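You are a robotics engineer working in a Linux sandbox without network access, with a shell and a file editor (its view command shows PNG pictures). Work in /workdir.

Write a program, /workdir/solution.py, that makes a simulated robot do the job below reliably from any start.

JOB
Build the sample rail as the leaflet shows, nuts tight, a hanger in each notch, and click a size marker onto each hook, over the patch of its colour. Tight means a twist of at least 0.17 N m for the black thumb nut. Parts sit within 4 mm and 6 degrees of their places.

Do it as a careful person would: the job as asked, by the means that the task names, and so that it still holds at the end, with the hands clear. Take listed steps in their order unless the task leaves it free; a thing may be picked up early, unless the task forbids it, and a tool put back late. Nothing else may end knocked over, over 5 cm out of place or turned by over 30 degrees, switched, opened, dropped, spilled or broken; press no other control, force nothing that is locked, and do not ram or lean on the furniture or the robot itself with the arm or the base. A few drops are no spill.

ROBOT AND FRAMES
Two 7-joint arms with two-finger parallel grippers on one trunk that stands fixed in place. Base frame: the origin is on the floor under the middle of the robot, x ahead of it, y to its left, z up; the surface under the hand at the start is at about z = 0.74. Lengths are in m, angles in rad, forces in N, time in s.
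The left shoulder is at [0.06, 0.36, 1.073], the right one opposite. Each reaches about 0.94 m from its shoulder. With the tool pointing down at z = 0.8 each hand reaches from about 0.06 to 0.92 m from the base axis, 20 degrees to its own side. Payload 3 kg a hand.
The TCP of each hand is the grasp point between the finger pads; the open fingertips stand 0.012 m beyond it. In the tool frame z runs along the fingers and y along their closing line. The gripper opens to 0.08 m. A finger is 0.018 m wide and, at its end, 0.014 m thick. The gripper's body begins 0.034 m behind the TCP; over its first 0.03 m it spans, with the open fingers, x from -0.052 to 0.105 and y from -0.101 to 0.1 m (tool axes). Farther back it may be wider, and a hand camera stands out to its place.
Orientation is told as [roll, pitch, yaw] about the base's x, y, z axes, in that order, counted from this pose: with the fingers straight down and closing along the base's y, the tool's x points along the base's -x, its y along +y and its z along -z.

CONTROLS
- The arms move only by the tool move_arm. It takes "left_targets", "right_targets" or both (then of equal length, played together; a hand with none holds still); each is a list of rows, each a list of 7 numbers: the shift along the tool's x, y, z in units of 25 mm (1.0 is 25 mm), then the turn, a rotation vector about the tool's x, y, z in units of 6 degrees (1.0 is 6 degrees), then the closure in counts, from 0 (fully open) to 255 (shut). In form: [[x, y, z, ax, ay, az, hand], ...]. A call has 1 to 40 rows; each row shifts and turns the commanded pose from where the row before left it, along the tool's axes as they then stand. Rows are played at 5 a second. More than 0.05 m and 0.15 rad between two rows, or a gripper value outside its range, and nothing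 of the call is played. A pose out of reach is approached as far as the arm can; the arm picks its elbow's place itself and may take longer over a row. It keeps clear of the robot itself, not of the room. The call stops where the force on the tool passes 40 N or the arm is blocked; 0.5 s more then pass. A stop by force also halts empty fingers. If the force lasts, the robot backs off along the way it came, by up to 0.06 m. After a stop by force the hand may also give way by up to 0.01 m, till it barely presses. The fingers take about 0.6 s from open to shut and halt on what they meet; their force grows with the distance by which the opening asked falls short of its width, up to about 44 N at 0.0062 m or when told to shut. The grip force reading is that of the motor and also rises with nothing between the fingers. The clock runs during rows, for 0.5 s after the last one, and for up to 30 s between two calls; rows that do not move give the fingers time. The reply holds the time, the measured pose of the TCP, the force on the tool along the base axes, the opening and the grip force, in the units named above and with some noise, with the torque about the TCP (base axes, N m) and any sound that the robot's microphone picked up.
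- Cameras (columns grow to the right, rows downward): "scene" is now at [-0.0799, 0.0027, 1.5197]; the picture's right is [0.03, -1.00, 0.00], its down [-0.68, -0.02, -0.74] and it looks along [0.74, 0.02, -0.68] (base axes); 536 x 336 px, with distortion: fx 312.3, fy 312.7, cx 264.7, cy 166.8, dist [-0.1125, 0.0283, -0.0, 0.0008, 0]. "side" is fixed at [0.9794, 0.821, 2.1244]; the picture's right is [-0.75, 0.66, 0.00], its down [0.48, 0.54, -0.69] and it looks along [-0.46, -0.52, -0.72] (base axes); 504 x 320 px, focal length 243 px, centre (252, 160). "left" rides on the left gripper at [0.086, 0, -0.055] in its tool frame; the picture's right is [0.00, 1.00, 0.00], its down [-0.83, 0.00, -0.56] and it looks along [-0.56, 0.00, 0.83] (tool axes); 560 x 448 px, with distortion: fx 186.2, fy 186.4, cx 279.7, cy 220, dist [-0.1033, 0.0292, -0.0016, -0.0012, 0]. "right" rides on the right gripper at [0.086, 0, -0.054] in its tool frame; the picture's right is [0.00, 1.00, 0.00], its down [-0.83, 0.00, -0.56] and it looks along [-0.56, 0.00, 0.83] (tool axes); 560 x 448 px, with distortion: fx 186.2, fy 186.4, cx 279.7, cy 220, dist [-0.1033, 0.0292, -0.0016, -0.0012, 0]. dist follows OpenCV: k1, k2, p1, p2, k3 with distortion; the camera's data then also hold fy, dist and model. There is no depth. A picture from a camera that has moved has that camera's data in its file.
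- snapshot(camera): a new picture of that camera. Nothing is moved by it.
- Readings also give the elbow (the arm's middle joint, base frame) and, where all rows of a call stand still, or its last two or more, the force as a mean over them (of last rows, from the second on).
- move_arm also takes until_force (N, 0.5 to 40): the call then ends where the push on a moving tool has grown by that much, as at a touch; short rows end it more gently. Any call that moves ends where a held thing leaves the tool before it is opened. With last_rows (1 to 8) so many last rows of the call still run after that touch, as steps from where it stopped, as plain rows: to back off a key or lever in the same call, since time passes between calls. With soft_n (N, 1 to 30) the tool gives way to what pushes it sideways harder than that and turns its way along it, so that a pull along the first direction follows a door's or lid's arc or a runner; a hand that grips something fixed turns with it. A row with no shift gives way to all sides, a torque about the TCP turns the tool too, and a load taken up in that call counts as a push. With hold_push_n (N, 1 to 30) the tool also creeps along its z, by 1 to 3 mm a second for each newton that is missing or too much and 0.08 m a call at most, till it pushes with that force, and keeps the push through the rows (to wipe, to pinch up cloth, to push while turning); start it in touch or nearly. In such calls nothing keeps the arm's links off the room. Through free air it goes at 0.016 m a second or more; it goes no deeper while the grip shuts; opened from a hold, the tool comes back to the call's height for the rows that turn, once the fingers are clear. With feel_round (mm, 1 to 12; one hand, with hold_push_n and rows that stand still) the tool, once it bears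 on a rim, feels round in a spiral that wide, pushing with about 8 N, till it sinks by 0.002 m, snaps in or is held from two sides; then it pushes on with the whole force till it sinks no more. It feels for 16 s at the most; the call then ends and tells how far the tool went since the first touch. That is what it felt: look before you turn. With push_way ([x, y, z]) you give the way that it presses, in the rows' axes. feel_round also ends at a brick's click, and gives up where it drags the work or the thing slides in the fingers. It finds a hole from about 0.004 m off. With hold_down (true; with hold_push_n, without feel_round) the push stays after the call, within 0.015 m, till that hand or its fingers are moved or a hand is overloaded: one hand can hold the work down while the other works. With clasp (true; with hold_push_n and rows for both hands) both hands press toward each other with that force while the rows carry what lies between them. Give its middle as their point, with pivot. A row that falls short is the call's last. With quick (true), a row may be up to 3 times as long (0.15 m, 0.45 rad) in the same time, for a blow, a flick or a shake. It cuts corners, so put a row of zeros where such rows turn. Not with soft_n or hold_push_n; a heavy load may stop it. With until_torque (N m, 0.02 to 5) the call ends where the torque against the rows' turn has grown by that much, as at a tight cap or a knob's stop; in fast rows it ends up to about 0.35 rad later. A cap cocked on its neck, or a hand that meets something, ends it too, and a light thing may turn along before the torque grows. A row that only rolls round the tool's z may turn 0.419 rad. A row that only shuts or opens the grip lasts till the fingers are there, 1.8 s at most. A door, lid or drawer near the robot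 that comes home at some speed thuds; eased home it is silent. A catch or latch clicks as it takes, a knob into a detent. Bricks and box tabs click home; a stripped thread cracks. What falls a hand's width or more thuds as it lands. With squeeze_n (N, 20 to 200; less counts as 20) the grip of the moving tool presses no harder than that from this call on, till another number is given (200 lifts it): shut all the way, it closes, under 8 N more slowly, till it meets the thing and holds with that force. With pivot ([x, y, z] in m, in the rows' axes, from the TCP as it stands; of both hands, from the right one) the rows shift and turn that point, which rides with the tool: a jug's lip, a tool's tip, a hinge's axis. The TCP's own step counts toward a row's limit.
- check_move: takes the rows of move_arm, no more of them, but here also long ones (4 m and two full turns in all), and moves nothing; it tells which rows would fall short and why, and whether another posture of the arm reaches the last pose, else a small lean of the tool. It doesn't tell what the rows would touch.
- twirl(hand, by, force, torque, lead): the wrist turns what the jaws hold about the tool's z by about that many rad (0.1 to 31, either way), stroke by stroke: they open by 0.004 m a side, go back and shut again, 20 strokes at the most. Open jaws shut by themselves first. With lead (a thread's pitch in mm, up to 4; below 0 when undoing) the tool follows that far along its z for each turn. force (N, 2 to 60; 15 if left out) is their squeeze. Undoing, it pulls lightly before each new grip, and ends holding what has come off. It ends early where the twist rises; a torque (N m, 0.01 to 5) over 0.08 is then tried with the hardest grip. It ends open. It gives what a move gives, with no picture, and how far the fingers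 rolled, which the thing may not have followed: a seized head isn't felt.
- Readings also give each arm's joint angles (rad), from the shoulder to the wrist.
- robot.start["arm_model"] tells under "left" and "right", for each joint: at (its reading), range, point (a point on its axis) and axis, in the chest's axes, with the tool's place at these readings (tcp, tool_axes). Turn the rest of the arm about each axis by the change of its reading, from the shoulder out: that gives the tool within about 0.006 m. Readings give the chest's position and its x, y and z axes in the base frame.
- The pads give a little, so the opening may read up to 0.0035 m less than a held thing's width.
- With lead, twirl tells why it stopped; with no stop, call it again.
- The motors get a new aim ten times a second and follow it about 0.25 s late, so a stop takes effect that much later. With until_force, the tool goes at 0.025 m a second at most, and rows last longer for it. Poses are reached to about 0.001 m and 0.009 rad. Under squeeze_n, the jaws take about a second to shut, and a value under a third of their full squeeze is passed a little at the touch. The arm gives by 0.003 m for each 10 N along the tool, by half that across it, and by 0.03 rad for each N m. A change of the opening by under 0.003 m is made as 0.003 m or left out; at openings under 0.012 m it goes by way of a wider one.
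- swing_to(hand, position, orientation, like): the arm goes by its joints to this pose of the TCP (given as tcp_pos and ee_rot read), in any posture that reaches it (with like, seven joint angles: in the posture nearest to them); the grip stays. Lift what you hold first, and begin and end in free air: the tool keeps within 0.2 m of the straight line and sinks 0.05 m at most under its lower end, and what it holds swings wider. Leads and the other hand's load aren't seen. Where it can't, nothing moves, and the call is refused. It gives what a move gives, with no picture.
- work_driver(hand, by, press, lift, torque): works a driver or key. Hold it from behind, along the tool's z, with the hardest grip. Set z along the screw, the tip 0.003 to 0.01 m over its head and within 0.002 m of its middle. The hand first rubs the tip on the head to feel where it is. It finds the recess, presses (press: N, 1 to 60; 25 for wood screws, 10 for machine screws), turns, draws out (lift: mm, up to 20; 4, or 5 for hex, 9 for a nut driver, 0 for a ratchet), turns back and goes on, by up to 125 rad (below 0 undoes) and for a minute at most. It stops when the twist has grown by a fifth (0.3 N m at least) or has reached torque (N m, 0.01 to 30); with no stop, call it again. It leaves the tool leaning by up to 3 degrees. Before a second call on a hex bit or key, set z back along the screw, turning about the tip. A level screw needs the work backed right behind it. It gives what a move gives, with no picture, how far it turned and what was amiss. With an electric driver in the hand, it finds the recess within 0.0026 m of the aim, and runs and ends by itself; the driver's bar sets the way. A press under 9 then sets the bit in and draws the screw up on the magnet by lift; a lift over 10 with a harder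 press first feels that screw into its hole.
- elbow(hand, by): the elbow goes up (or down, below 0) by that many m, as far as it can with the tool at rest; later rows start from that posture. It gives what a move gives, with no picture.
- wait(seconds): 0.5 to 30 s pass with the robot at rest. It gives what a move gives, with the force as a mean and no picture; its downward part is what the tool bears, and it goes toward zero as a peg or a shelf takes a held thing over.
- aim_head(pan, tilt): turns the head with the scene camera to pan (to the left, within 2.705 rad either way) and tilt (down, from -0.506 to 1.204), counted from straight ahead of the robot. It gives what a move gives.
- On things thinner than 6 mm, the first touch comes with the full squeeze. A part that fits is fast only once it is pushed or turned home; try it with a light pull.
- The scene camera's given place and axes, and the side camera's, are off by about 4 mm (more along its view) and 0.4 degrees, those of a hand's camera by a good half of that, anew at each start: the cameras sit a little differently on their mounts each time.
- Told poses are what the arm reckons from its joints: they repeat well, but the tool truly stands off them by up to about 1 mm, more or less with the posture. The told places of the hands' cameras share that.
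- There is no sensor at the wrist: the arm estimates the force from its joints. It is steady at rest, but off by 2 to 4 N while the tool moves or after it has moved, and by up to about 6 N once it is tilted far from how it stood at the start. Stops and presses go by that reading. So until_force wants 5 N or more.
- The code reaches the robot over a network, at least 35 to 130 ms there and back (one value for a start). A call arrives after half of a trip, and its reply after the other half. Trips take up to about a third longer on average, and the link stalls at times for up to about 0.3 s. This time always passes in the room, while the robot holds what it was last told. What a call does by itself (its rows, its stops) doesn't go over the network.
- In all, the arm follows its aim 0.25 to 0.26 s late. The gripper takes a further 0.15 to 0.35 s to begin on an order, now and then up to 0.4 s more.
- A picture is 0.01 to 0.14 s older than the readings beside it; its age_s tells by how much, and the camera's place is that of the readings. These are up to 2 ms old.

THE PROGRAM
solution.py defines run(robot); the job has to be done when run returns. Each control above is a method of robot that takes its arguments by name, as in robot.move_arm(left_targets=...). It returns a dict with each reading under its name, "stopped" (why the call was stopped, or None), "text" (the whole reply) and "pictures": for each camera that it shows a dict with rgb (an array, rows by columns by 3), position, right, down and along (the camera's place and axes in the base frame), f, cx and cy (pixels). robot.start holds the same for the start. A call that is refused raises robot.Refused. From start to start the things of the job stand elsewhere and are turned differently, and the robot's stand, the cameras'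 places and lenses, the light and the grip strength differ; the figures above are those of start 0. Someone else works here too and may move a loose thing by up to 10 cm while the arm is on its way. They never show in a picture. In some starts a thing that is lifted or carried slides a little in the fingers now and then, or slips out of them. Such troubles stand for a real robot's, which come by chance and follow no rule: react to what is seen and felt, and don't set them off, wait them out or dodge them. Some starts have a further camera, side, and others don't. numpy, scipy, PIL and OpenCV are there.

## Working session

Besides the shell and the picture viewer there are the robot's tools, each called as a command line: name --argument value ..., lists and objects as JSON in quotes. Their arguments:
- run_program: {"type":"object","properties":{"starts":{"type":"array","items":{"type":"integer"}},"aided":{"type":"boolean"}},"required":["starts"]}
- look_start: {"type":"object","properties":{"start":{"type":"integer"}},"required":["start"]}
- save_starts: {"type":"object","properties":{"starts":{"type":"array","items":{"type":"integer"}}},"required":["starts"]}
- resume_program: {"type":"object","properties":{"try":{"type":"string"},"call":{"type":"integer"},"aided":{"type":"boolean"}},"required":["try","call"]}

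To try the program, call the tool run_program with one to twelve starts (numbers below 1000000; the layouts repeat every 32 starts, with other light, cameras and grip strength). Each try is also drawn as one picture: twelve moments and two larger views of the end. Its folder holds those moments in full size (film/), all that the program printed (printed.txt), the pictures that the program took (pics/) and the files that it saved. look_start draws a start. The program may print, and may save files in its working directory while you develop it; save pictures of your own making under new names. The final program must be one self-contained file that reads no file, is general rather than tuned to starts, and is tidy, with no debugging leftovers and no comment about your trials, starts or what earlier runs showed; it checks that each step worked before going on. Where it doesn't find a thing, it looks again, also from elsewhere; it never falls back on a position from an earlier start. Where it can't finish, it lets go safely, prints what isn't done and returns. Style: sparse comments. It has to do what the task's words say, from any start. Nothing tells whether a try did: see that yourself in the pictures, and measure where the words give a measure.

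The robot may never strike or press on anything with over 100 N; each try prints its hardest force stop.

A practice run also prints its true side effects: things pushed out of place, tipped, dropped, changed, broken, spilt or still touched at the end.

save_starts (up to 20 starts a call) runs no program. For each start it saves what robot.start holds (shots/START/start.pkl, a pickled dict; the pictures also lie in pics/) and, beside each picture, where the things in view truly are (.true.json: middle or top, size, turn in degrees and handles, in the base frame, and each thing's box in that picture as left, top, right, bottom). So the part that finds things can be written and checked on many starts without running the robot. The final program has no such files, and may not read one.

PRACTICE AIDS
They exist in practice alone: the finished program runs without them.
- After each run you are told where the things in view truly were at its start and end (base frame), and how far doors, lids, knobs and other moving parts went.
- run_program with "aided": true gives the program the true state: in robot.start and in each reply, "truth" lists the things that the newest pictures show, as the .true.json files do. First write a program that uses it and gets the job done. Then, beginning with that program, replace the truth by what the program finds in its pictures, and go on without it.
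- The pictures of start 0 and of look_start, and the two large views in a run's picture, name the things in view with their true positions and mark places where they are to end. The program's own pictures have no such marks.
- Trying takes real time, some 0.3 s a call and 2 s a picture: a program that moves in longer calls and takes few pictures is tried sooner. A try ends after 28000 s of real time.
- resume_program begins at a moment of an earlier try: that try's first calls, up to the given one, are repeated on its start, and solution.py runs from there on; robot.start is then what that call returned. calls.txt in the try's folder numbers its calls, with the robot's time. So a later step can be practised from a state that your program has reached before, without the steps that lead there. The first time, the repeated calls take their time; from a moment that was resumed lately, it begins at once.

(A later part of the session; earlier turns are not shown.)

```bash
cd /workdir && cat src/40_scene.py src/60_foot.py
```

```text
# ---------------------------------------------------------------- the scene

LEVELS = (RIB_TOP, 0.0, BOARD_TOP)
LYING = turn(Y, 90 * DEG)
ON_SIDE = turn(X, 90 * DEG)
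FIT_NEEDED = 0.42


class Thing:
    def __init__(self, name, shape, pose, built=False):
        self.name, self.shape, self.pose, self.built = name, shape, pose, built
        self.certainty = 1.0

    @property
    def centre(self):
        return apply(self.pose, self.shape.middle)

    def away(self, points):
        """How far points lie outside the rectangle that the thing covers."""
        return (np.abs(apply(inv(self.pose), points) - self.shape.middle) - self.shape.half)[..., :2].max(-1)


def bounds(pieces):
    corners = [apply(pose, shape.corners) for shape, pose in pieces]
    return np.reshape([(c.min(0), c.max(0)) for c in corners], (-1, 2, 3))


class Scene:
    """What is known to be on the table."""

    def __init__(self):
        self.things, self.front, self.patches = [], None, None
        self.grid = Grid((0.45, -0.72), (1.1, 0.72), 3 * MM)

    def loose(self, name):
        return [t for t in self.things if t.name == name and not t.built]

    def built(self, name):
        return [t for t in self.things if t.name == name and t.built]

    def the(self, name):
        for thing in self.things:
            if thing.name == name:
                return thing
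        raise Trouble(f'the {name} is not to be seen')

    @property
    def surface(self):
        """The cells between the table's front edge and the things at its back."""
        cells = self.grid.at(TABLE)
        behind = (cells[..., 0] > self.the('leaflet').pose[0, 3] - 20 * MM) & (cells[..., 1] > self.the('leaflet').pose[1, 3] - 0.22)
        return (cells[..., 0] > self.front + 8 * MM) & ~behind

    def others(self, *skip):
        return [(t.shape, t.pose) for t in self.things if t not in skip]

    def clearance(self, pieces, *skip, enough=25 * MM):
        """How far these (shape, pose) pieces keep from the table and from all things but `skip`."""
        others = self.others(*skip)
        own, theirs = bounds(pieces), bounds(others)
        least = min(enough, own[:, 0, 2].min() - TABLE)
        apart = np.maximum(own[:, None, 0] - theirs[:, 1], theirs[:, 0] - own[:, None, 1]).max(2)
        for i, j in np.argwhere(apart < least):
            (shape, pose), (other, place) = pieces[i], others[j]
            between = inv(place) @ pose
            least = min(other.least_gap(apply(between, shape.points), least),
                        shape.least_gap(apply(inv(between), other.points), least))
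        return least

    def support(self, point):
        """The height above the table of what lies under a point."""
        for name, level in (('board', BOARD_TOP), ('rack', BOARD_TOP), ('foot', PLATE_TOP)):
            if self.the(name).away(point) < 0:
                return level
        return 0.0

    def note(self, name, shape, pose, score, needed=FIT_NEEDED):
        """Adds a thing if its fit is good and its place is not taken."""
        if score > needed and self.clearance([(shape, shift(z=6 * MM) @ pose)]) > -3 * MM:
            self.things.append(Thing(name, shape, pose))
            return True
        return False

    def update(self, views, overview):
        """Finds all things anew but those that are built, which stay with the foot."""
        known = {t.name: t.pose for t in self.things}
        built, self.things = [t for t in self.things if t.built], []
        self.find_fixtures(views, overview, known)
        moved = self.the('foot').pose @ inv(known.get('foot', np.eye(4)))
        for thing in built:
            thing.pose = moved @ thing.pose
        self.things += built
        self.find_hangers(views)
        for _ in range(2 - len(self.built('post'))):
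            self.find_bar('post', POST, [LYING], views)
        if not self.built('rail'):
            self.find_bar('rail', RAIL, [np.eye(4), ON_SIDE, ON_SIDE @ ON_SIDE], views)
        for colour in COLOURS:
            if not self.built(colour):
                self.find_marker(colour, views)
        self.find_nuts(views)

    def find_fixtures(self, views, overview, known):
        on_table, grid = shift(z=TABLE), self.grid

        def find(name, shape, starts, shifts=(4, 4, 0), turns=(0, 0, 1.5), seen=views):
            pose, score = best_fit(shape, starts + ([known[name]] if name in known else []), seen, shifts, turns)
            if name in known and not 6 * MM < distance(pose, known[name]) * (score > 0.3) < 0.15:
                pose, score = known[name], 1.0
            self.note(name, shape, pose, score, 0.3)

        find('foot', FOOT, search_edges(FOOT, on_table, views, grid, range(0, 360, 2), 3))
        foot = self.the('foot').pose
        behind = Grid((foot[0, 3] + 0.06, -0.5), (1.3, 0.5), grid.cell)
        find('leaflet', LEAFLET, search_edges(LEAFLET, on_table @ turn(Y, 29 * DEG), [overview, *views], behind,
                                              range(-20, 21, 2), 6, level=TABLE), (4, 25, 0), (0, 1, 1.5), [overview, *views])
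        self.things.append(Thing('clutter', CLUTTER, frame(self.the('leaflet').pose[:3, 3])))
        find('board', BOARD, search_edges(BOARD, on_table, views, grid, range(-44, 45, 2), 3, self.others()))
        wood = grid.merge(views, TABLE + BOARD_TOP, tint_field('wood'))
        wood *= self.the('board').away(grid.at(TABLE)) > 10 * MM
        find('rack', RACK, [on_table @ pose for pose in search_patch(ndimage.grey_closing(wood, 10), grid, RACK.half[:2],
                                                                   20 * MM, range(-44, 45, 2), 3)], (5, 5, 0), (0, 0, 2))
        if self.front is None:
            self.find_front(views)
        if self.patches is None:
            places = apply(foot, PATCHES)
            votes = [[sum(v.read(v.mask(c), v.pixels(p[None, None]))[0, 0] for v in views) for c in COLOURS] for p in places]
            self.patches = [COLOURS[k] for k in linear_sum_assignment(votes, maximize=True)[1]]

    def find_front(self, views):
        """The table's front edge. It lies before whatever stands on the table."""
        self.front = min(apply(t.pose, t.shape.corners)[:, 0].min() for t in self.things if t.name != 'foot')
        grid = Grid((self.front - 0.2, -0.72), (self.front - 6 * MM, 0.72), self.grid.cell)
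        edge, score = best_fit(EDGE, search_edges(EDGE, shift(z=TABLE), views, grid, [0], 3), views, (3, 0, 0), (0, 0, 0.5))
        if score > FIT_NEEDED:
            self.front = apply(edge, EDGE.points)[:, 0].max()

    def find_hangers(self, views):
        rack = self.the('rack').pose
        slots = [rack @ shift(0, k * HANGER_PITCH, BOARD_TOP + HANGER_DROP) for k in np.arange(6) - 2.5]
        found = [fit_hanger(slot, views) for slot in slots]
        for pose, score in sorted(found, key=lambda f: -f[1])[:6 - len(self.built('hanger'))]:
            if score > 0.3:
                self.things.append(Thing('hanger', HANGER, pose))

    def find_bar(self, name, shape, attitudes, views):
        cells = self.grid.at(TABLE)
        on_board = self.the('board').away(cells) < 5 * MM
        on_table = self.surface & (np.min([self.the(n).away(cells) for n in ('board', 'rack', 'foot')], axis=0) > 10 * MM)
        found = []
        for level, attitude in itertools.product(LEVELS, attitudes):
            starts = search_edges(shape, resting(shape, attitude, level), views, self.grid, range(0, 180, 2), 4,
                                  self.others(), within=on_board if level else on_table)
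            starts = [s for s in starts if self.clearance([(shape, shift(z=6 * MM) @ s)]) > 0][:3]
            if shape is POST:
                starts += [turned_about(apply(s, Z * POST_LENGTH / 2), rot(Z * np.pi), s) for s in starts]
            found.append(best_fit(shape, starts, views, (4, 4, 1), (0.5, 0.5, 1.5), self.others()))
            if found[-1][1] > 0.55 and self.note(name, shape, *found[-1]):
                return
        any(self.note(name, shape, *f) for f in sorted(found, key=lambda f: -f[1]))

    def find_marker(self, colour, views):
        field = self.grid.merge(views, TABLE + 18 * MM, tint_field(colour), self.others())
        field *= np.linalg.norm(self.grid.xy - apply(self.the('foot').pose, PATCHES[self.patches.index(colour)])[:2], axis=2) > 0.025
        for spot in search_patch(field * self.surface, self.grid, (9 * MM, 9 * MM), 30 * MM, [0], 3):
            place = spot[:3, 3] + Z * (TABLE + 16 * MM)
            if self.note(colour, MARKER, *fit_marker(colour, place, nearest(views, place))[:2], 0.25):
                return

    def find_nuts(self, views):
        field = self.grid.merge(views, TABLE + 16 * MM, dark_field, self.others())
        spots = search_patch(field * self.surface, self.grid, (9 * MM, 9 * MM), 12 * MM, [0], 8)
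        places = [spot[:3, 3] + Z * (TABLE + 12 * MM) for spot in spots]
        found = [fit_nut(place, nearest(views, place), self.others()) for place in places]
        for pose, score in sorted(found, key=lambda f: -f[1]):
            if len(self.built('nut') + self.loose('nut')) < 2:
                self.note('nut', NUT, pose, score, 0.3)

    def refit(self, thing, views):
        """Measures a thing anew near its known pose. Returns how well it matches."""
        others = self.others(thing)
        if thing.name in COLOURS and not thing.built:
            pose, score, thing.certainty = fit_marker(thing.name, thing.centre, views, others)
        elif thing.name == 'nut' and not thing.built:
            pose, score = fit_nut(thing.centre, views, others)
        else:
            return self.refine(thing, views, 2)
        if score > 0.3:
            thing.pose = pose
            return self.refine(thing, views)
        return score

    def refine(self, thing, views, slack=1.0):
        """Corrects a thing's pose within the freedom that its seat leaves it. Returns how well it matches."""
        start, axes, shifts, turns = thing.pose, None, (1.5, 1.5, 1), (1, 1, 1)
        if thing.name == 'foot':
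            shifts, turns = (2, 2, 0), (0, 0, 1)
        elif thing.name == 'hanger' and thing.built:
            axes, shifts, turns = start, (1, 1, 0.7), (1, 1, 2)
        elif thing.name == 'hanger':
            axes, shifts, turns = start @ shift(z=-HANGER_DROP), (1.5, 0.7, 0.2), (2.5, 0, 0.5)
        elif thing.name == 'post' and thing.built:
            axes, shifts, turns = start, (0.7, 0.7, 0.5), (0.5, 0.5, 1.5)
        elif thing.name == 'rail' and thing.built:
            axes, shifts, turns = start, (1, 1, 0.5), (0, 0, 0.3)
        elif thing.shape in (NUT, MARKER):
            turns = (3, 3, 3 * (thing.shape is MARKER))
        level = None if thing.built or axes is not None else self.levelled(thing)
        if level is not None:
            start, shifts, turns = level, (*shifts[:2], 0), (0, 0, turns[2])
        pose, score = fit(thing.shape, start, views, np.multiply(shifts, slack), np.multiply(turns, slack), axes,
                          self.others(thing), tries=60)
        if score > 0.3:
            thing.pose = pose
        return score

    def levelled(self, thing):
        """The pose in which a thing lies flat on its support, if it nearly does."""
        axes = np.r_[thing.pose[:3, :3].T, -thing.pose[:3, :3].T]
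        up = axes[axes[:, 2].argmax()]
        pose = turned_about(thing.centre, aligning(up, Z), thing.pose)
        under = bounds([(thing.shape, pose)])[0, 0, 2] - TABLE
        level = self.support(thing.centre) * (thing.name != 'foot')
        if thing.shape in (POST, RAIL) and level and under > (level + RIB_TOP) / 2:
            level = RIB_TOP
        if angle_between(up, Z) * thing.shape.radius < 2.2 * MM + 0.02 * thing.shape.radius and abs(under - level) < 3 * MM:
            return shift(z=level - under) @ pose
        return None


# ---------------------------------------------------------------- walking the foot into reach

HEEL, THREADING = FOOT.half[0], 145 * MM
SWEEPS = [(end, way * 6 * MM * drive, way * 3.5 * DEG * (not drive)) for end in (-1, 1) for drive in (0, 1) for way in (-1, 1)]


def walked(place, spin, end, drive, angle):
    """The foot's middle and direction (complex numbers) once one end has pushed it or swung it about the other."""
    turned = spin * np.exp(1j * angle)
    return place + drive * spin + end * HEEL * (turned - spin), turned


class Floorplan:
    """Where the foot may go, and how well each place suits the building."""

    def __init__(self, scene, arms):
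        self.front, self.grid = scene.front, Grid((0.3, -0.8), (1.3, 0.8), 3 * MM)
        self.left, self.right = (arm.chain.shoulder[:2] @ [1, 1j] for arm in arms)
        points = np.concatenate([apply(pose, shape.points) for shape, pose in scene.others(scene.the('foot'))])
        self.low_room, self.high_room = (self.room(points[chosen]) for chosen in (points[:, 2] < 0.795, points[:, 2] > 0.795))
        palms = [apply(t.pose, np.outer(np.linspace(-0.1, 0.1, 30), Y)) for t in scene.loose('hanger') + scene.loose('rail')]
        self.pick_room = self.room(np.concatenate(palms or [np.zeros((1, 3))]))
        rim = FOOT.points[FOOT.points[:, 2] < 1 * MM][:, :2] @ [1, 1j]
        self.rim = np.r_[rim[::8], FOOT.corners[FOOT.corners[:, 2] == 0][:, :2] @ [1, 1j]]

    def cells(self, places):
        return tuple(np.clip(((part - low) / self.grid.cell + 0.5).astype(int), 0, size - 1)
                     for part, low, size in zip((places.real, places.imag), self.grid.low, self.grid.shape))

    def room(self, points):
        free = np.ones(self.grid.shape, bool)
        free[self.cells(points[:, :2] @ [1, 1j])] = False
        return np.float32(ndimage.distance_transform_edt(free) * self.grid.cell)

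    def margin(self, place, spin):
        return np.min([self.low_room[self.cells(place + spin * point)] for point in self.rim], axis=0)

    def flaws(self, place, spin):
        """The foot is to stand across the table, with every notch in reach of both arms and room to thread hangers."""
        leftward = spin * np.sign(spin.imag)
        near, far = place + leftward * NOTCHES[-1], place - leftward * NOTCHES[-1]
        sockets = [place + end * leftward * SOCKET_X for end in (1, -1)]
        stretch = [np.abs(near - self.right), np.abs(far - self.left), np.abs(sockets[0] - self.right) - 0.045,
                   np.abs(near - 1j * spin * THREADING - self.left)]
        crowding = [2 * (self.front + HEEL * np.abs(spin.real) + FOOT.half[1] * np.abs(spin.imag) - place.real),
                    *(0.06 - self.pick_room[self.cells(socket)] for socket in sockets),
                    *(0.05 - self.high_room[self.cells(near - 1j * spin * d)] for d in (-0.12, 0.1, 0.18, THREADING + 0.12))]
        return ((np.maximum(np.subtract(stretch, 0.77), 0) / (25 * MM)) ** 2).sum(0) \
            + ((np.maximum(crowding, 0) / (12 * MM)) ** 2).sum(0) + (np.angle(leftward / 1j) / (20 * DEG)) ** 2

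    def allowed(self, place, spin, end):
        """How far along each row of poses a hand can take the foot by this end."""
        socket, heel = place + end * SOCKET_X * spin, place - end * HEEL * spin
        margin = self.margin(place, spin)
        free = ((np.minimum(np.abs(socket - self.left), np.abs(socket - self.right)) < 0.81)
                & (margin >= np.minimum(margin[:, :1], 9 * MM)) & (self.high_room[self.cells(socket)] > 0.06)
                & (place.real > self.front + 0.05) & (heel.real - FOOT.half[1] * np.abs(spin.imag) > self.front + 8 * MM))
        palms = [np.min([self.high_room[self.cells(socket + way * spin * d)] for d in (-0.085, -0.045, 0.045, 0.085)], axis=0) > 0.035
                 for way in (1, 1j)]
        return np.any([np.cumprod(free & palm, axis=1) for palm in palms], axis=0)

    def plan(self, pose):
        """The moves (end, drive, angle) to the place that is best for its number of moves, and that place's flaws."""
        place, spin = np.array([pose[:2, 3] @ [1, 1j]]), np.array([pose[:2, 0] @ [1, 1j]])
        paths, seen, counts = [[]], np.zeros(0, complex), np.arange(27)
        best = (self.flaws(place, spin)[0], [])
        for depth in range(1, 15):
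            if depth >= best[0] + len(best[1]) or not paths:
                break
            found = []
            for k, (end, drive, angle) in enumerate(SWEEPS):
                p, s = walked(place[:, None], spin[:, None], end, drive * counts, angle * counts)
                parent, count = np.nonzero(self.allowed(p, s, end))
                found.append((p[parent, count], s[parent, count], parent, count, np.full(len(count), k)))
            p, s, parent, count, sweep = (np.concatenate(part) for part in zip(*found))
            flaws = self.flaws(p, s)
            order = np.argsort(flaws)
            keys = (np.round(p / (10 * MM)) + 1000 * np.round(np.angle(s) / (5 * DEG)))[order]
            first = np.sort(np.unique(keys, return_index=True)[1])
            first = first[~np.isin(keys[first], seen) | (first == 0)][:2500]
            seen, kept = np.r_[seen, keys[first]], order[first]
            place, spin = p[kept], s[kept]
            paths = [paths[parent[i]] + [np.multiply(SWEEPS[sweep[i]], (1, count[i], count[i]))] for i in kept]
            if paths and flaws[kept[0]] + depth < best[0] + len(best[1]):
                best = (flaws[kept[0]], paths[0])
        return best[1], best[0]


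def foot_way(pose, end, drive, angle):
    """The foot's poses along a move."""
    shares = np.linspace(0, 1, 2 + int(abs(drive) / (15 * MM) + abs(angle) / (3 * DEG)))
    return [pose @ shift(x=share * drive - end * HEEL) @ turn(Z, share * angle) @ shift(x=end * HEEL) for share in shares]
```

```bash
cd /workdir && cat src/50_handling.py
```

```text
# ---------------------------------------------------------------- handling

PARK = (0.45, 0.5, 1.08)
SURVEYS = (((0.68, 0.38, 1.03), (0.66, 0.12, 1.02), (0.66, -0.08, 1.0), (0.69, -0.36, 1.0)),
           ((0.62, 0.28, 1.06), (0.56, 0.05, 1.0), (0.56, -0.2, 0.99), (0.76, -0.28, 0.99), (0.66, -0.48, 0.99)))
HOVER = 45 * MM
TOUCH = 10


class Grip:
    """A way to take a thing: the pads shut along `axis` on `point`, with the fingertips `depth` below it."""

    def __init__(self, thing, point, axis, width, depth, tilt, cost=0.0):
        self.thing, self.point, self.axis, self.width, self.depth = thing, point, axis, width, depth
        self.tilt, self.cost = tilt * DEG, cost
        self.opening = max(width + 9 * MM, 20 * MM)

    @property
    def pose(self):
        across = self.thing.pose[:3, :3] @ self.axis
        slope = np.clip(across[2], -10 * DEG, 10 * DEG)
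        rise = 12 * MM * np.cos(self.tilt) + 10 * MM * abs(np.sin(self.tilt)) - self.depth
        axes = rot(Z * (heading(across) - 90 * DEG)) @ rot(X * slope) @ rot(Y * self.tilt) @ TOOL_DOWN
        return frame(apply(self.thing.pose, self.point) + Z * rise, axes)

    def hold(self, tool):
        """The thing's pose in the tool's frame once the pads have shut on it."""
        hold = inv(tool) @ self.thing.pose
        point = apply(hold, self.point)
        return shift(y=-point[1]) @ turned_about(point, aligning(hold[:3, :3] @ self.axis, Y), hold)


class Worker:
    """Moves, looks, takes and sets down."""

    def __init__(self, robot):
        self.body, self.scene = Body(robot), Scene()

    def awkwardness(self, arm, poses):
        """A cost for each tool pose, endless where the arm or its wrist has no room."""
        costs = []
        for pose, room, joints in zip(poses, *arm.chain.solve(poses)):
            wrist = [(WRIST, frame(joints[5], pose[:3, :3]))]
            free = room > 0.04 and self.scene.clearance(wrist, arm.held) > 5 * MM
            twist = wrap(arm.lean_and_spin(pose)[1] - heading(pose[:3, 3] - arm.chain.shoulder))
            costs.append(max(0.0, 1 - room / 0.35) ** 2 + 0.15 * twist ** 2 if free else np.inf)
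        return np.array(costs)

    def raised(self, arm, pose, height):
        """A pose lifted to a height, and drawn toward the shoulder as far as the reach demands."""
        if pose[2, 3] >= height:
            return pose
        inward = unit((arm.chain.shoulder - pose[:3, 3]) * (1, 1, 0))
        poses = [frame(inward * d + Z * (height - pose[2, 3])) @ pose for d in np.arange(0, 0.15, 0.015)]
        return poses[np.argmax(arm.chain.solve(poses)[0] > 0.04)]

    def route(self, arm, goal):
        """The lowest way up, across and down on which the gripper and its load keep clear."""
        def room(pose):
            return self.scene.clearance(arm.pieces(pose), arm.held)

        def clear(start, end, needed):
            return all(room(p) > needed for p in arm.way(start, end, 15 * MM, 0.1))

        leaving, arriving = (min(room(p), 15 * MM) - 2 * MM for p in (arm.aim, goal))
        for height in np.r_[0, np.arange(min(arm.aim[2, 3], goal[2, 3]) + 0.03, 1.2, 0.04)]:
            up, over = self.raised(arm, arm.aim, height), self.raised(arm, goal, height)
            across = 15 * MM if height else max(min(leaving, arriving), 8 * MM)
            if clear(up, over, across) and clear(arm.aim, up, leaving) and clear(over, goal, arriving):
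                return [p for p in (up, over) if p is not arm.aim and p is not goal] + [goal]
        raise Trouble('there is no clear way for the arm')

    def park(self, arm):
        place = np.multiply(PARK, (1, np.sign(arm.chain.shoulder[1]), 1))
        if np.linalg.norm(arm.aim[:3, 3] - place) > 0.02:
            self.move(arm, *self.route(arm, tool_pose(place)))

    def move(self, arm, *goals, **options):
        stopped = arm.move(*goals, **options)
        if stopped and (stopped != 'out of reach' or distance(arm.pose, goals[-1]) > 10 * MM):
            raise Trouble(f'the {arm.side} arm was stopped: {stopped}')

    def travel(self, arm, goal):
        for other in self.body.arms:
            if other is not arm:
                self.park(other)
        self.move(arm, *self.route(arm, goal), rest=2)
        arm.aim = arm.pose

    def survey(self, needed):
        """Finds everything on the table; looks again from elsewhere while something that is needed is missing."""
        views = []
        for places in SURVEYS:
            for place in places:
                arm = self.body.nearer_arm(place)
                self.travel(arm, tool_pose(place))
                views.append(arm.look())
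            self.park(arm)
            try:
                self.scene.update(views, View(self.body.snapshot('scene')))
            except Trouble:
                if places is SURVEYS[-1]:
                    raise
                continue
            if all(len(self.scene.loose(name)) >= needed.count(name) for name in needed):
                return

    def look_at(self, arm, point, turned, back=55 * MM):
        """A view of a point, with the camera swung by `turned` degrees off the line from the shoulder."""
        ahead = heading(point - arm.chain.shoulder)
        options = list(itertools.product((0, -20, 20, -40, 40), (0, 15, 30), (0, 35, 70)))
        poses = [frame(point, rot(Z * ahead) @ rot(Y * -lean * DEG)) @ tool_pose(Z * (back + more * MM), (turned + swing) * DEG)
                 for swing, lean, more in options]
        costs = self.awkwardness(arm, poses) + np.abs(options) @ (0.04, 0.02, 0.02)
        for k in np.argsort(costs):
            if costs[k] < np.inf and self.scene.clearance(arm.pieces(poses[k])) > 15 * MM:
                self.travel(arm, poses[k])
                return arm.look()
        raise Trouble('a place is out of sight')

    def inspect(self, arm, thing, point=None, back=55 * MM):
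        """Measures a thing from two sides, and the loose things next to it. Returns the views."""
        point = thing.centre if point is None else point
        if arm.gap < 0.05:
            arm.open()
        views = [self.look_at(arm, point, turned, back) for turned in (35, -35)]
        score = self.scene.refit(thing, views)
        if score > 0.3 and thing.certainty < 0.5:
            top = thing.pose[:3, 2]
            turned = wrap(heading(top) - heading(point - arm.chain.shoulder), np.pi) / DEG
            views.append(self.look_at(arm, thing.centre, turned, 40 * MM))
            score = self.scene.refit(thing, views)
        if score < 0.33:
            raise Trouble(f'the {thing.name} is not where it was')
        for other in self.scene.things:
            if other.shape in (NUT, MARKER) and not other.built and 0 < np.linalg.norm(other.centre - thing.centre) < 0.06:
                self.scene.refit(other, views)
        return views

    def tightness(self, pieces_at, *skip):
        """A cost for how near the gripper comes to things at these poses, endless where it touches."""
        room = min(self.scene.clearance(pieces, *skip, enough=8 * MM) for pieces in pieces_at)
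        return ((8 * MM - room) / (4 * MM)) ** 2 if room > -0.5 * MM else np.inf

    def choose(self, arm, grips, goals):
        """The grip and the goal of the thing that cost the least together, of those that can be done."""
        def cost_at(grip, pose):
            return self.tightness([gripper(pose @ shift(z=-back), grip.opening) for back in (0, 0.012, 0.026, HOVER)], grip.thing)

        def strain(poses):
            both = self.awkwardness(arm, [pose @ shift(z=-back) for pose in poses for back in (0, HOVER)])
            return both.reshape(-1, 2).max(1)

        best = (np.inf, None, None)
        costs = strain([g.pose for g in grips]) + [g.cost for g in grips] if grips else []
        for k in np.argsort(costs):
            grip, cost = grips[k], costs[k]
            if cost >= best[0]:
                break
            cost += cost_at(grip, grip.pose)
            hold = grip.hold(grip.pose)
            options = [(extra, goal) for extra, goal in goals(grip) if cost + extra < best[0]]
            if not options:
                continue
            tools = [goal @ inv(hold) for _, goal in options]
            totals = cost + strain(tools) + [extra for extra, _ in options]
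            for j in np.argsort(totals):
                if totals[j] < best[0]:
                    best = min(best, (totals[j] + cost_at(grip, tools[j]), grip, options[j][1]), key=lambda b: b[0])
        if best[1] is None:
            raise Trouble('no grip will do')
        return best[1:]

    def grasp(self, arm, grip, views=()):
        """Looks once more from just above, then shuts the fingers on the thing."""
        thing = grip.thing
        arm.open(grip.opening)
        self.travel(arm, grip.pose @ shift(z=-HOVER))
        view = arm.look()
        self.scene.refine(thing, [*views, view], 1 if views else 2)
        if fit(thing.shape, thing.pose, [view], 0.5, 0.2, others=self.scene.others(thing), tries=4)[1] < 0.3:
            raise Trouble(f'the {thing.name} is not where it was')
        self.move(arm, grip.pose @ shift(z=-0.7 * HOVER), step=15 * MM)
        if arm.move(grip.pose, step=5 * MM, until_force=TOUCH):
            if distance(arm.pose, grip.pose) > 3 * MM:
                raise Trouble(f'something is in the way to the {thing.name}')
            arm.move(shift(z=1 * MM) @ arm.pose)
        tool = arm.pose
        arm.open(0, squeeze_n=200)
        if not -3.5 * MM < arm.gap - grip.width < 2.5 * MM:
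            arm.open(grip.opening)
            raise Trouble(f'the {thing.name} is not between the pads')
        arm.grip, arm.hold = grip, grip.hold(tool)

    def take(self, arm, grip, views=()):
        self.grasp(arm, grip, views)
        self.move(arm, self.raised(arm, arm.aim, arm.aim[2, 3] + 25 * MM), step=12 * MM)

    def check_hold(self, arm):
        """Measures how the held thing sits in the fingers. Returns the view."""
        thing = arm.held
        if arm.gap < max(arm.grip.width - 6 * MM, 1 * MM):
            raise Trouble(f'the {thing.name} slipped out')
        view = arm.look()
        shifts, turns = (1, 0.2, 2.5), (0.2, 1.5 if thing.shape in (POST, RAIL, HANGER) else 4, 0.2)
        pose, score = fit(thing.shape, view.tool @ arm.hold, [view], shifts, turns, view.tool)
        if score > 0.3:
            arm.hold = inv(view.tool) @ pose
        view.blocks.append((thing.shape, view.tool @ arm.hold))
        return view

    def bring(self, arm, pose):
        """Takes the held thing exactly to a pose near by."""
        self.move(arm, pose @ inv(arm.hold), step=15 * MM)
        arm.settle(pose @ inv(arm.hold))

    def lower(self, arm, goal, entry):
        """Lowers the held thing into a seat that it meets `entry` above its goal. Tells whether it went in."""
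        def left():
            return (arm.pose @ arm.hold)[2, 3] - goal[2, 3]

        def sink():
            arm.move(shift(z=-left() - 3 * MM) @ arm.aim, step=min(entry / 4, 4 * MM), until_force=8)
            arm.aim = arm.pose
            return left() < min(entry / 2, 8 * MM)

        self.bring(arm, shift(z=entry + 3 * MM) @ goal)
        if sink():
            return True
        arm.play([arm.aim] * 2, hold_push_n=10, feel_round=4, push_way=list(-arm.aim[2, :3]))
        arm.aim = arm.pose
        return sink()

    def release(self, arm, back=HOVER):
        arm.held.pose = arm.pose @ arm.hold
        opening, arm.grip = arm.grip.opening, None
        arm.open(opening)
        arm.move(arm.aim @ shift(z=-back), step=20 * MM)

    def set_down(self, arm, goal):
        self.travel(arm, shift(z=30 * MM) @ goal @ inv(arm.hold))
        self.check_hold(arm)
        self.move(arm, shift(z=12 * MM) @ goal @ inv(arm.hold), step=15 * MM)
        if arm.move(goal @ inv(arm.hold), step=3 * MM, until_force=7):
            arm.move(shift(z=1 * MM) @ arm.pose)
        self.release(arm)

    def recover(self):
        """Leaves both hands empty and clear: what they still hold goes back where it lay."""
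        for arm in self.body.arms:
            arm.aim = arm.pose
            if arm.held and arm.gap < 1 * MM:
                self.scene.things.remove(arm.held)
                arm.grip = None
            elif arm.held and arm.held.name == 'foot':
                self.release(arm)
            elif arm.held:
                self.set_down(arm, arm.held.pose)
            self.park(arm)
            arm.open()
```

```bash
cd /workdir && cat src/70_job.py
```

```text
# ---------------------------------------------------------------- the job

SOCKETS = {1: -SOCKET_X, 2: SOCKET_X}
POST_SEAT, NUT_ENTRY, MARKER_SEAT = 9 * MM, 6 * MM, 16 * MM
RAIL_HEIGHT = TABLE + POST_SEAT + POST_LENGTH
THREADED, TWIST = 24 * MM, 0.25


def spun(pose, count, cost=0.0):
    return [(cost, pose @ turn(Z, k * 2 * np.pi / count)) for k in range(count)]


def bar_grips(thing, points, faces, depth, tilts):
    """Grips across a bar; `points` pairs places with their costs, `faces` axes with the widths along them."""
    return [Grip(thing, point, sign * axis, width, depth, tilt, cost + extra)
            for axis, width in faces if abs(thing.pose[2, :3] @ axis) < 0.6
            for sign in (-1, 1) for point, cost in points for tilt, extra in tilts]


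class Job(Worker):
    """The steps of the leaflet. `done` holds the part of each finished step."""

    def __init__(self, robot):
        super().__init__(robot)
        self.done = {}

    def to_do(self):
        notches = range(6)
        if ('rail',) in self.done:
            notches = sorted(notches, key=lambda k: self.notch(k)[1, 3])
        steps = [('foot',), *(('post', n) for n in SOCKETS), ('rail',), *((kind, n) for n in SOCKETS for kind in ('nut', 'tight nut')),
                 *(('hanger', k) for k in notches), *(('marker', colour) for colour in COLOURS)]
        return [step for step in steps if step not in self.done]

    def perform(self, step):
        work = {'foot': self.place_foot, 'post': self.set_post, 'rail': self.lay_rail, 'nut': self.set_nut,
                'tight nut': self.tighten, 'hanger': self.hang, 'marker': self.mark}[step[0]]
        for tries_left in reversed(range(5)):
            try:
                if not self.scene.things or tries_left < 4:
                    self.recover()
                    self.survey([s[1] if s[0] == 'marker' else s[0] for s in self.to_do() if s[0] != 'tight nut'])
                self.done[step] = work(*step[1:])
                return
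            except Trouble as trouble:
                print(*step, '-', trouble)
                if not tries_left:
                    raise

    def build(self):
        while self.to_do():
            self.perform(self.to_do()[0])

    def fetch(self, name, near):
        """The loose part of that name that lies nearest to a point, and the arm to take it."""
        things = self.scene.loose(name)
        if not things:
            raise Trouble(f'no {name} is to be seen')
        thing = min(things, key=lambda t: np.linalg.norm(t.centre - near))
        return thing, self.body.nearer_arm(thing.centre)

    def accept(self, arm, thing, seat, within=4 * MM):
        """Counts a part as built if it is seen in its seat, at a glance or from two sides."""
        thing.built, place = True, apply(seat, thing.shape.middle)
        for sides in ((), (35, -35)):
            thing.pose = seat
            views = [self.look_at(arm, seat[:3, 3] if thing.shape is HANGER else place, turned) for turned in sides] or [arm.look()]
            if self.scene.refine(thing, views, 2) > 0.33 and np.abs(thing.centre - place).max() < within:
                return thing
        thing.built = False
        raise Trouble(f'the {thing.name} does not sit in its place')

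    def place_foot(self):
        foot = self.scene.the('foot')
        floorplan = Floorplan(self.scene, self.body.arms)
        for _ in range(20):
            moves, _ = floorplan.plan(foot.pose)
            if not moves:
                return foot
            self.walk(foot, *moves[0])
        raise Trouble('the foot does not come into place')

    def walk(self, foot, end, drive, angle):
        """Lifts one end of the foot a little by its socket and moves it."""
        socket = np.array([end * SOCKET_X, 0, SOCKET_TOP])
        grips = bar_grips(foot, [(socket, 0)], [(X, 27 * MM), (Y, 27 * MM)], 23 * MM, [(t, abs(t) / 30) for t in (0, -15, 15, -28, 28)])
        for share in (1, 0.6, 0.3):
            way, options = foot_way(foot.pose, end, share * drive, share * angle), []
            for arm, grip in itertools.product(self.body.arms, grips):
                tools = [pose @ inv(foot.pose) @ grip.pose for pose in (*way[::4], way[-1])]
                if np.abs(np.diff([arm.lean_and_spin(tool)[1] for tool in tools])).max() < 1:
                    cost = grip.cost + self.awkwardness(arm, tools).max()
                    if cost < np.inf:
                        options.append((cost + self.tightness([gripper(t, 0.045) for t in tools], foot), arm, grip))
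            cost, arm, grip = min(options, key=lambda option: option[0], default=(np.inf, None, None))
            if cost < np.inf:
                break
        else:
            raise Trouble('no grip on the foot will do')
        grip.opening = 0.045
        self.grasp(arm, grip)
        way, hand = foot_way(foot.pose, end, share * drive, share * angle), inv(foot.pose) @ arm.aim
        half, lifted = (shift(-end * HEEL) @ turn(Y, -end * tilt * DEG) @ shift(end * HEEL) @ hand for tilt in (1.4, 2.8))
        stopped = arm.play([way[0] @ half, way[0] @ lifted, *(pose @ lifted for pose in way)])
        arm.move(arm.aim @ inv(lifted) @ hand, step=4 * MM)
        arm.hold = inv(arm.pose) @ flat(*(arm.pose @ arm.hold)[:2, 3], TABLE, heading((arm.pose @ arm.hold)[:3, 0]))
        self.release(arm)
        view = self.look_at(arm, apply(foot.pose, socket / 3), 0, 0.12)
        if stopped or self.scene.refine(foot, [view], 3) < 0.3:
            raise Trouble('the foot did not follow')

    def set_post(self, number):
        foot, socket = self.scene.the('foot'), np.array([SOCKETS[number], 0, SOCKET_TOP])
        post, arm = self.fetch('post', foot.centre)
        self.inspect(arm, foot, apply(foot.pose, socket))
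        seat = foot.pose @ shift(SOCKETS[number], 0, POST_SEAT)
        views = self.inspect(arm, post, apply(post.pose, Z * 0.11), 0.08)
        grips = bar_grips(post, [(Z * 0.146, 0), (Z * 0.12, 1), (Z * 0.095, 2)], [(X, 18 * MM), (Y, 18 * MM)], 8 * MM,
                          [(t, abs(abs(t) - 10) / 15) for t in range(-30, 31, 10)])
        grip, goal = self.choose(arm, grips, lambda grip: spun(seat, 4))
        self.take(arm, grip, views)
        depth = SOCKET_TOP - POST_SEAT
        for _ in range(2):
            self.travel(arm, shift(z=depth + 25 * MM) @ goal @ inv(arm.hold))
            self.check_hold(arm)
            if self.lower(arm, goal, depth):
                break
        else:
            raise Trouble('the post does not enter its socket')
        self.release(arm, 60 * MM)
        return self.accept(arm, post, seat)

    def stud(self, number):
        return apply(self.done['post', number].pose, Z * (POST_LENGTH + STUD_LENGTH))

    def lay_rail(self):
        rail, arm = self.fetch('rail', self.scene.the('foot').centre)
        for number in SOCKETS:
            self.inspect(arm, self.done['post', number], self.stud(number), 45 * MM)
        first, second = map(self.stud, SOCKETS)
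        seat = flat(*(first + second)[:2] / 2, RAIL_HEIGHT, heading(second - first))
        views = self.inspect(arm, rail, back=0.1)
        points = [(np.array([x * MM, 0, 7 * MM]), abs(x) / 30) for x in (0, -20, 20, -40, 40)]
        depth = 2 * MM if abs(rail.pose[2, 1]) > 0.7 else 4 * MM
        grips = bar_grips(rail, points, [(Y, 8.4 * MM)], depth, [(t, abs(t) / 20) for t in range(-30, 31, 10)])
        points = [(np.array([x * MM, 0, 9 * MM]), abs(x) / 30) for x in (0, -40, 40)]
        grips += bar_grips(rail, points, [(Z, 18 * MM)], 4 * MM, [(t, abs(t) / 20) for t in range(-30, 31, 10)])
        grip, goal = self.choose(arm, grips, lambda grip: spun(seat, 2))
        self.take(arm, grip, views)
        for _ in range(2):
            self.travel(arm, shift(z=STUD_LENGTH + 20 * MM) @ goal @ inv(arm.hold))
            self.check_hold(arm)
            if self.lower(arm, goal, STUD_LENGTH):
                break
        else:
            raise Trouble('the rail does not go onto the studs')
        self.release(arm, 70 * MM)
        return self.accept(arm, rail, seat)

    def set_nut(self, number):
        nut, arm = self.fetch('nut', self.stud(number))
        self.inspect(arm, self.done['post', number], self.stud(number), 45 * MM)
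        seat = flat(*self.stud(number)[:2], RAIL_HEIGHT + STUD_LENGTH + NUT_HEIGHT / 2 - NUT_ENTRY, 0)
        views = self.inspect(arm, nut)
        axes = [rot(Z * angle * DEG) @ X for angle in range(0, 360, 15)]
        grips = [Grip(nut, np.zeros(3), axis, 24 * MM, 4.5 * MM, tilt, abs(tilt) / 25 + 30 * (nut.pose[2, :3] @ axis) ** 2)
                 for axis in axes for tilt in (0, -15, 15, -30, 30, -42, 42)]
        grip, goal = self.choose(arm, grips, lambda grip: spun(seat, 12))
        self.take(arm, grip, views)
        for _ in range(2):
            self.travel(arm, shift(z=NUT_ENTRY + 15 * MM) @ goal @ inv(arm.hold))
            self.check_hold(arm)
            if self.lower(arm, goal, NUT_ENTRY):
                break
        else:
            raise Trouble('the nut does not go onto its stud')
        self.release(arm)
        return self.accept(arm, nut, seat)

    def tighten(self, number):
        nut = self.done['nut', number]
        arm = self.body.nearer_arm(nut.centre)
        self.inspect(arm, nut, back=45 * MM)
        seat = flat(*nut.centre[:2], RAIL_HEIGHT + EYE_HEIGHT + NUT_HEIGHT / 2, 0)
        height = np.clip(nut.centre[2] - seat[2, 3], 0, NUT_ENTRY) + 9 * MM
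        tool = tool_pose(seat[:3, 3] + Z * height, heading(nut.centre - arm.chain.shoulder))
        arm.open(0.036)
        self.travel(arm, shift(z=30 * MM) @ tool)
        self.move(arm, tool, step=5 * MM, until_force=TOUCH)
        arm.settle(tool)
        for _ in range(6):
            stopped = self.body.call('twirl', hand=arm.side, by=31, force=15, torque=TWIST, lead=1.0)['stopped']
            arm.aim = arm.pose
            if stopped:
                break
        self.move(arm, shift(z=HOVER) @ arm.aim, step=20 * MM)
        if 'rose to the torque' not in str(stopped):
            raise Trouble(f'the nut is not tight: {stopped}')
        self.scene.refine(nut, [arm.look()], 2)
        if nut.centre[2] > seat[2, 3] + 2.5 * MM:
            raise Trouble('the nut is not down on the rail')
        return nut

    def notch(self, number):
        """A hanger's pose in a notch; its hook opens away from the patches."""
        return self.done['rail',].pose @ shift(NOTCHES[number], 0, NOTCH_FLOOR) @ turn(Z, 90 * DEG)

    def hang(self, number):
        """Threads a hanger under the rail at a free notch that the arm reaches, and slides it along to its own."""
        rail = self.done['rail',]
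        hanger, arm = self.fetch('hanger', rail.centre)
        if not self.scene.built('hanger'):
            self.inspect(arm, rail, back=0.08)
        entries = [self.notch(step[1]) @ shift(-THREADING, 0, THREADED) for step in self.to_do() if step[0] == 'hanger']
        entry = next((e for e in entries if arm.range_to(e[:3, 3]) < 0.76), entries[-1])
        grips = bar_grips(hanger, [(np.zeros(3), 0)], [(Y, 7 * MM)], 2 * MM, [(t, abs(t) / 15) for t in range(-20, 21, 10)])
        grips = [g for g in grips if self.awkwardness(arm, [entry @ inv(g.hold(g.pose))])[0] < np.inf]
        grip, _ = self.choose(arm, grips, lambda grip: [(0, shift(z=7.5 * MM) @ self.notch(number))])
        self.take(arm, grip)
        self.travel(arm, entry @ inv(arm.hold))
        way_in = [entry, entry @ shift(THREADING - 45 * MM), self.notch(number) @ shift(-45 * MM, 0, THREADED)]
        self.move(arm, *(pose @ inv(arm.hold) for pose in way_in), step=25 * MM, rest=2)
        self.scene.refine(rail, [self.check_hold(arm)])
        seat = self.notch(number)
        self.bring(arm, seat @ shift(-25 * MM, 0, THREADED))
        way = [seat @ shift(x * MM, 0, z) @ inv(arm.hold) for x, z in ((-6, THREADED), (0, 15 * MM), (0, 8 * MM))]
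        if arm.move(*way, step=4 * MM, until_force=8):
            if distance(arm.pose, way[-1]) > 7 * MM:
                arm.move(way[0], *(pose @ inv(arm.hold) for pose in way_in[::-1]), step=15 * MM)
                raise Trouble('the hanger does not go into its notch')
            arm.move(shift(z=1 * MM) @ arm.pose)
        self.release(arm)
        return self.accept(arm, hanger, seat, 6 * MM)

    def free_spots(self, arm, marker):
        """Places on the table or the board where a marker can be set down and taken again from any side."""
        room, spots = Shape([drum(30, 2, 30)], step=6), []
        low, high = self.scene.the('board').centre[1] - 0.1, self.scene.the('rack').centre[1]
        for x, y in Grid((self.scene.front + 0.06, low), (0.85, high), 0.02).xy.reshape(-1, 2):
            place = np.array([x, y, TABLE])
            if 0.45 < arm.range_to(place) < 0.76:
                levels = {self.scene.support(place + offset * 22 * MM) for offset in (X + Y, X - Y, Y - X, -X - Y)}
                place[2] += max(levels)
                if len(levels) == 1 and self.scene.clearance([(room, frame(place))], marker) > 1 * MM:
                    crowd = min(np.linalg.norm((t.centre - place)[:2]) for t in self.scene.things
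                                if t is not marker and t.name != 'board')
                    spots.append((arm.range_to(place) + 0.3 * np.linalg.norm(place - marker.centre) - min(crowd, 0.1), place))
        return [place for _, place in sorted(spots, key=lambda spot: spot[0])[:12:4]]

    def turnings(self, grip, spots):
        """Poses to let a marker go in, so that it comes to stand more upright than it does, with their costs."""
        hold, options = grip.hold(grip.pose), []
        for tilt in range(-30, 51, 5):
            tool = tool_pose((0, 0, 0), 0, tilt * DEG)
            up = (tool @ hold)[2, :3]
            side = np.abs(up).argmax()
            topple = angle_between(np.abs(up), np.eye(3)[side]) / DEG
            steps_left = 1 if side < 2 else 0 if up[2] > 0 else 2
            lowest = bounds([(MARKER, tool @ hold), *gripper(tool, grip.opening)[:2]])[:, 0, 2]
            if topple < 26:
                fall = (lowest[0] - lowest.min()) / (3 * MM)
                options.append((20 * steps_left + (topple / 15) ** 2 + (tilt / 50) ** 2 + fall ** 2,
                                shift(z=1 * MM - lowest.min()) @ tool @ hold))
        return [(cost, flat(*spot, yaw * DEG) @ pose) for cost, pose in sorted(options, key=lambda option: option[0])[:2]
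                for spot in spots for yaw in range(0, 360, 45)]

    def mark(self, colour):
        hanger = self.done['hanger', self.scene.patches.index(colour)]
        marker, arm = self.fetch(colour, hanger.centre)
        faces = [(Y, 16 * MM), (X, 28 * MM)]
        for _ in range(5):
            views = self.inspect(arm, marker)
            grips = bar_grips(marker, [(np.zeros(3), 0)], faces, 6.5 * MM, [(t, abs(t) / 20) for t in range(-40, 41, 10)])
            grips = [g for g in grips if g.hold(g.pose)[2, 2] < -np.cos(22 * DEG)]
            try:
                if grips:
                    grip, goal = self.choose(arm, grips, lambda grip: spun(hanger.pose @ shift(z=MARKER_SEAT), 2, grip.width / 0.012))
                    break
            except Trouble:
                pass
            spots = self.free_spots(arm, marker)
            grips = bar_grips(marker, [(Z * 2 * MM, 0)], [*faces, (Z, 20 * MM)], 6.5 * MM,
                              [(t, (t / 45) ** 2) for t in range(-30, 51, 10)])
            grip, goal = self.choose(arm, grips, lambda grip: self.turnings(grip, spots))
            self.take(arm, grip, views)
            self.set_down(arm, goal)
        else:
            raise Trouble('the marker does not come to stand upright')
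        self.take(arm, grip, views)
        flip = inv(hanger.pose) @ goal
        self.travel(arm, shift(z=50 * MM) @ goal @ inv(arm.hold))
        if self.scene.refine(hanger, [self.check_hold(arm)], 1.5) < 0.3:
            raise Trouble('the hook is not to be seen')
        goal = flat(*apply(hanger.pose, Z * MARKER_SEAT), heading((hanger.pose @ flip)[:3, 0]))
        self.bring(arm, shift(z=11 * MM) @ goal)
        self.body.heard = ''
        self.press(arm, goal @ inv(arm.hold), 19)
        if (arm.pose @ arm.hold)[2, 3] - goal[2, 3] > 5 * MM:
            raise Trouble('the marker does not go onto its hook')
        tool = arm.pose
        self.release(arm, 30 * MM)
        if 'snap' not in self.body.heard:
            arm.open(0)
            top = frame(marker.centre + Z * (MARKER.half[2] + 12 * MM), aligning(tool[:3, 2], -Z) @ tool[:3, :3])
            if self.awkwardness(arm, [top])[0] == np.inf:
                top[:3, :3] = tool[:3, :3]
            self.move(arm, shift(z=6 * MM) @ top, step=10 * MM)
            self.press(arm, top, 30)
            self.move(arm, arm.aim @ shift(z=-30 * MM), step=20 * MM)
        arm.open()
        if 'snap' not in self.body.heard:
            raise Trouble('the marker did not click')
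        return self.accept(arm, marker, goal)

    def press(self, arm, tool, force):
        """Presses down at about this tool pose till a snap is heard or the force is reached, then eases off."""
        free = arm.reading('ft_force')[2]
        arm.move(shift(z=-1 * MM) @ tool, step=2.5 * MM, until_force=8)
        for _ in range(14):
            missing = force - (arm.reading('ft_force')[2] - free)
            if 'snap' in self.body.heard or missing < 1:
                break
            if arm.move(shift(z=-np.clip(missing / 2.5, 1, 2.5) * MM) @ arm.aim, rest=1):
                break
        arm.move(arm.pose, step=5 * MM)


def run(robot):
    job = Job(robot)
    try:
        job.build()
    except Trouble:
        print('Not done:', ', '.join(' '.join(map(str, step)) for step in job.to_do()))
    try:
        job.recover()
    except Trouble as trouble:
        print('Could not clear the hands:', trouble)
```

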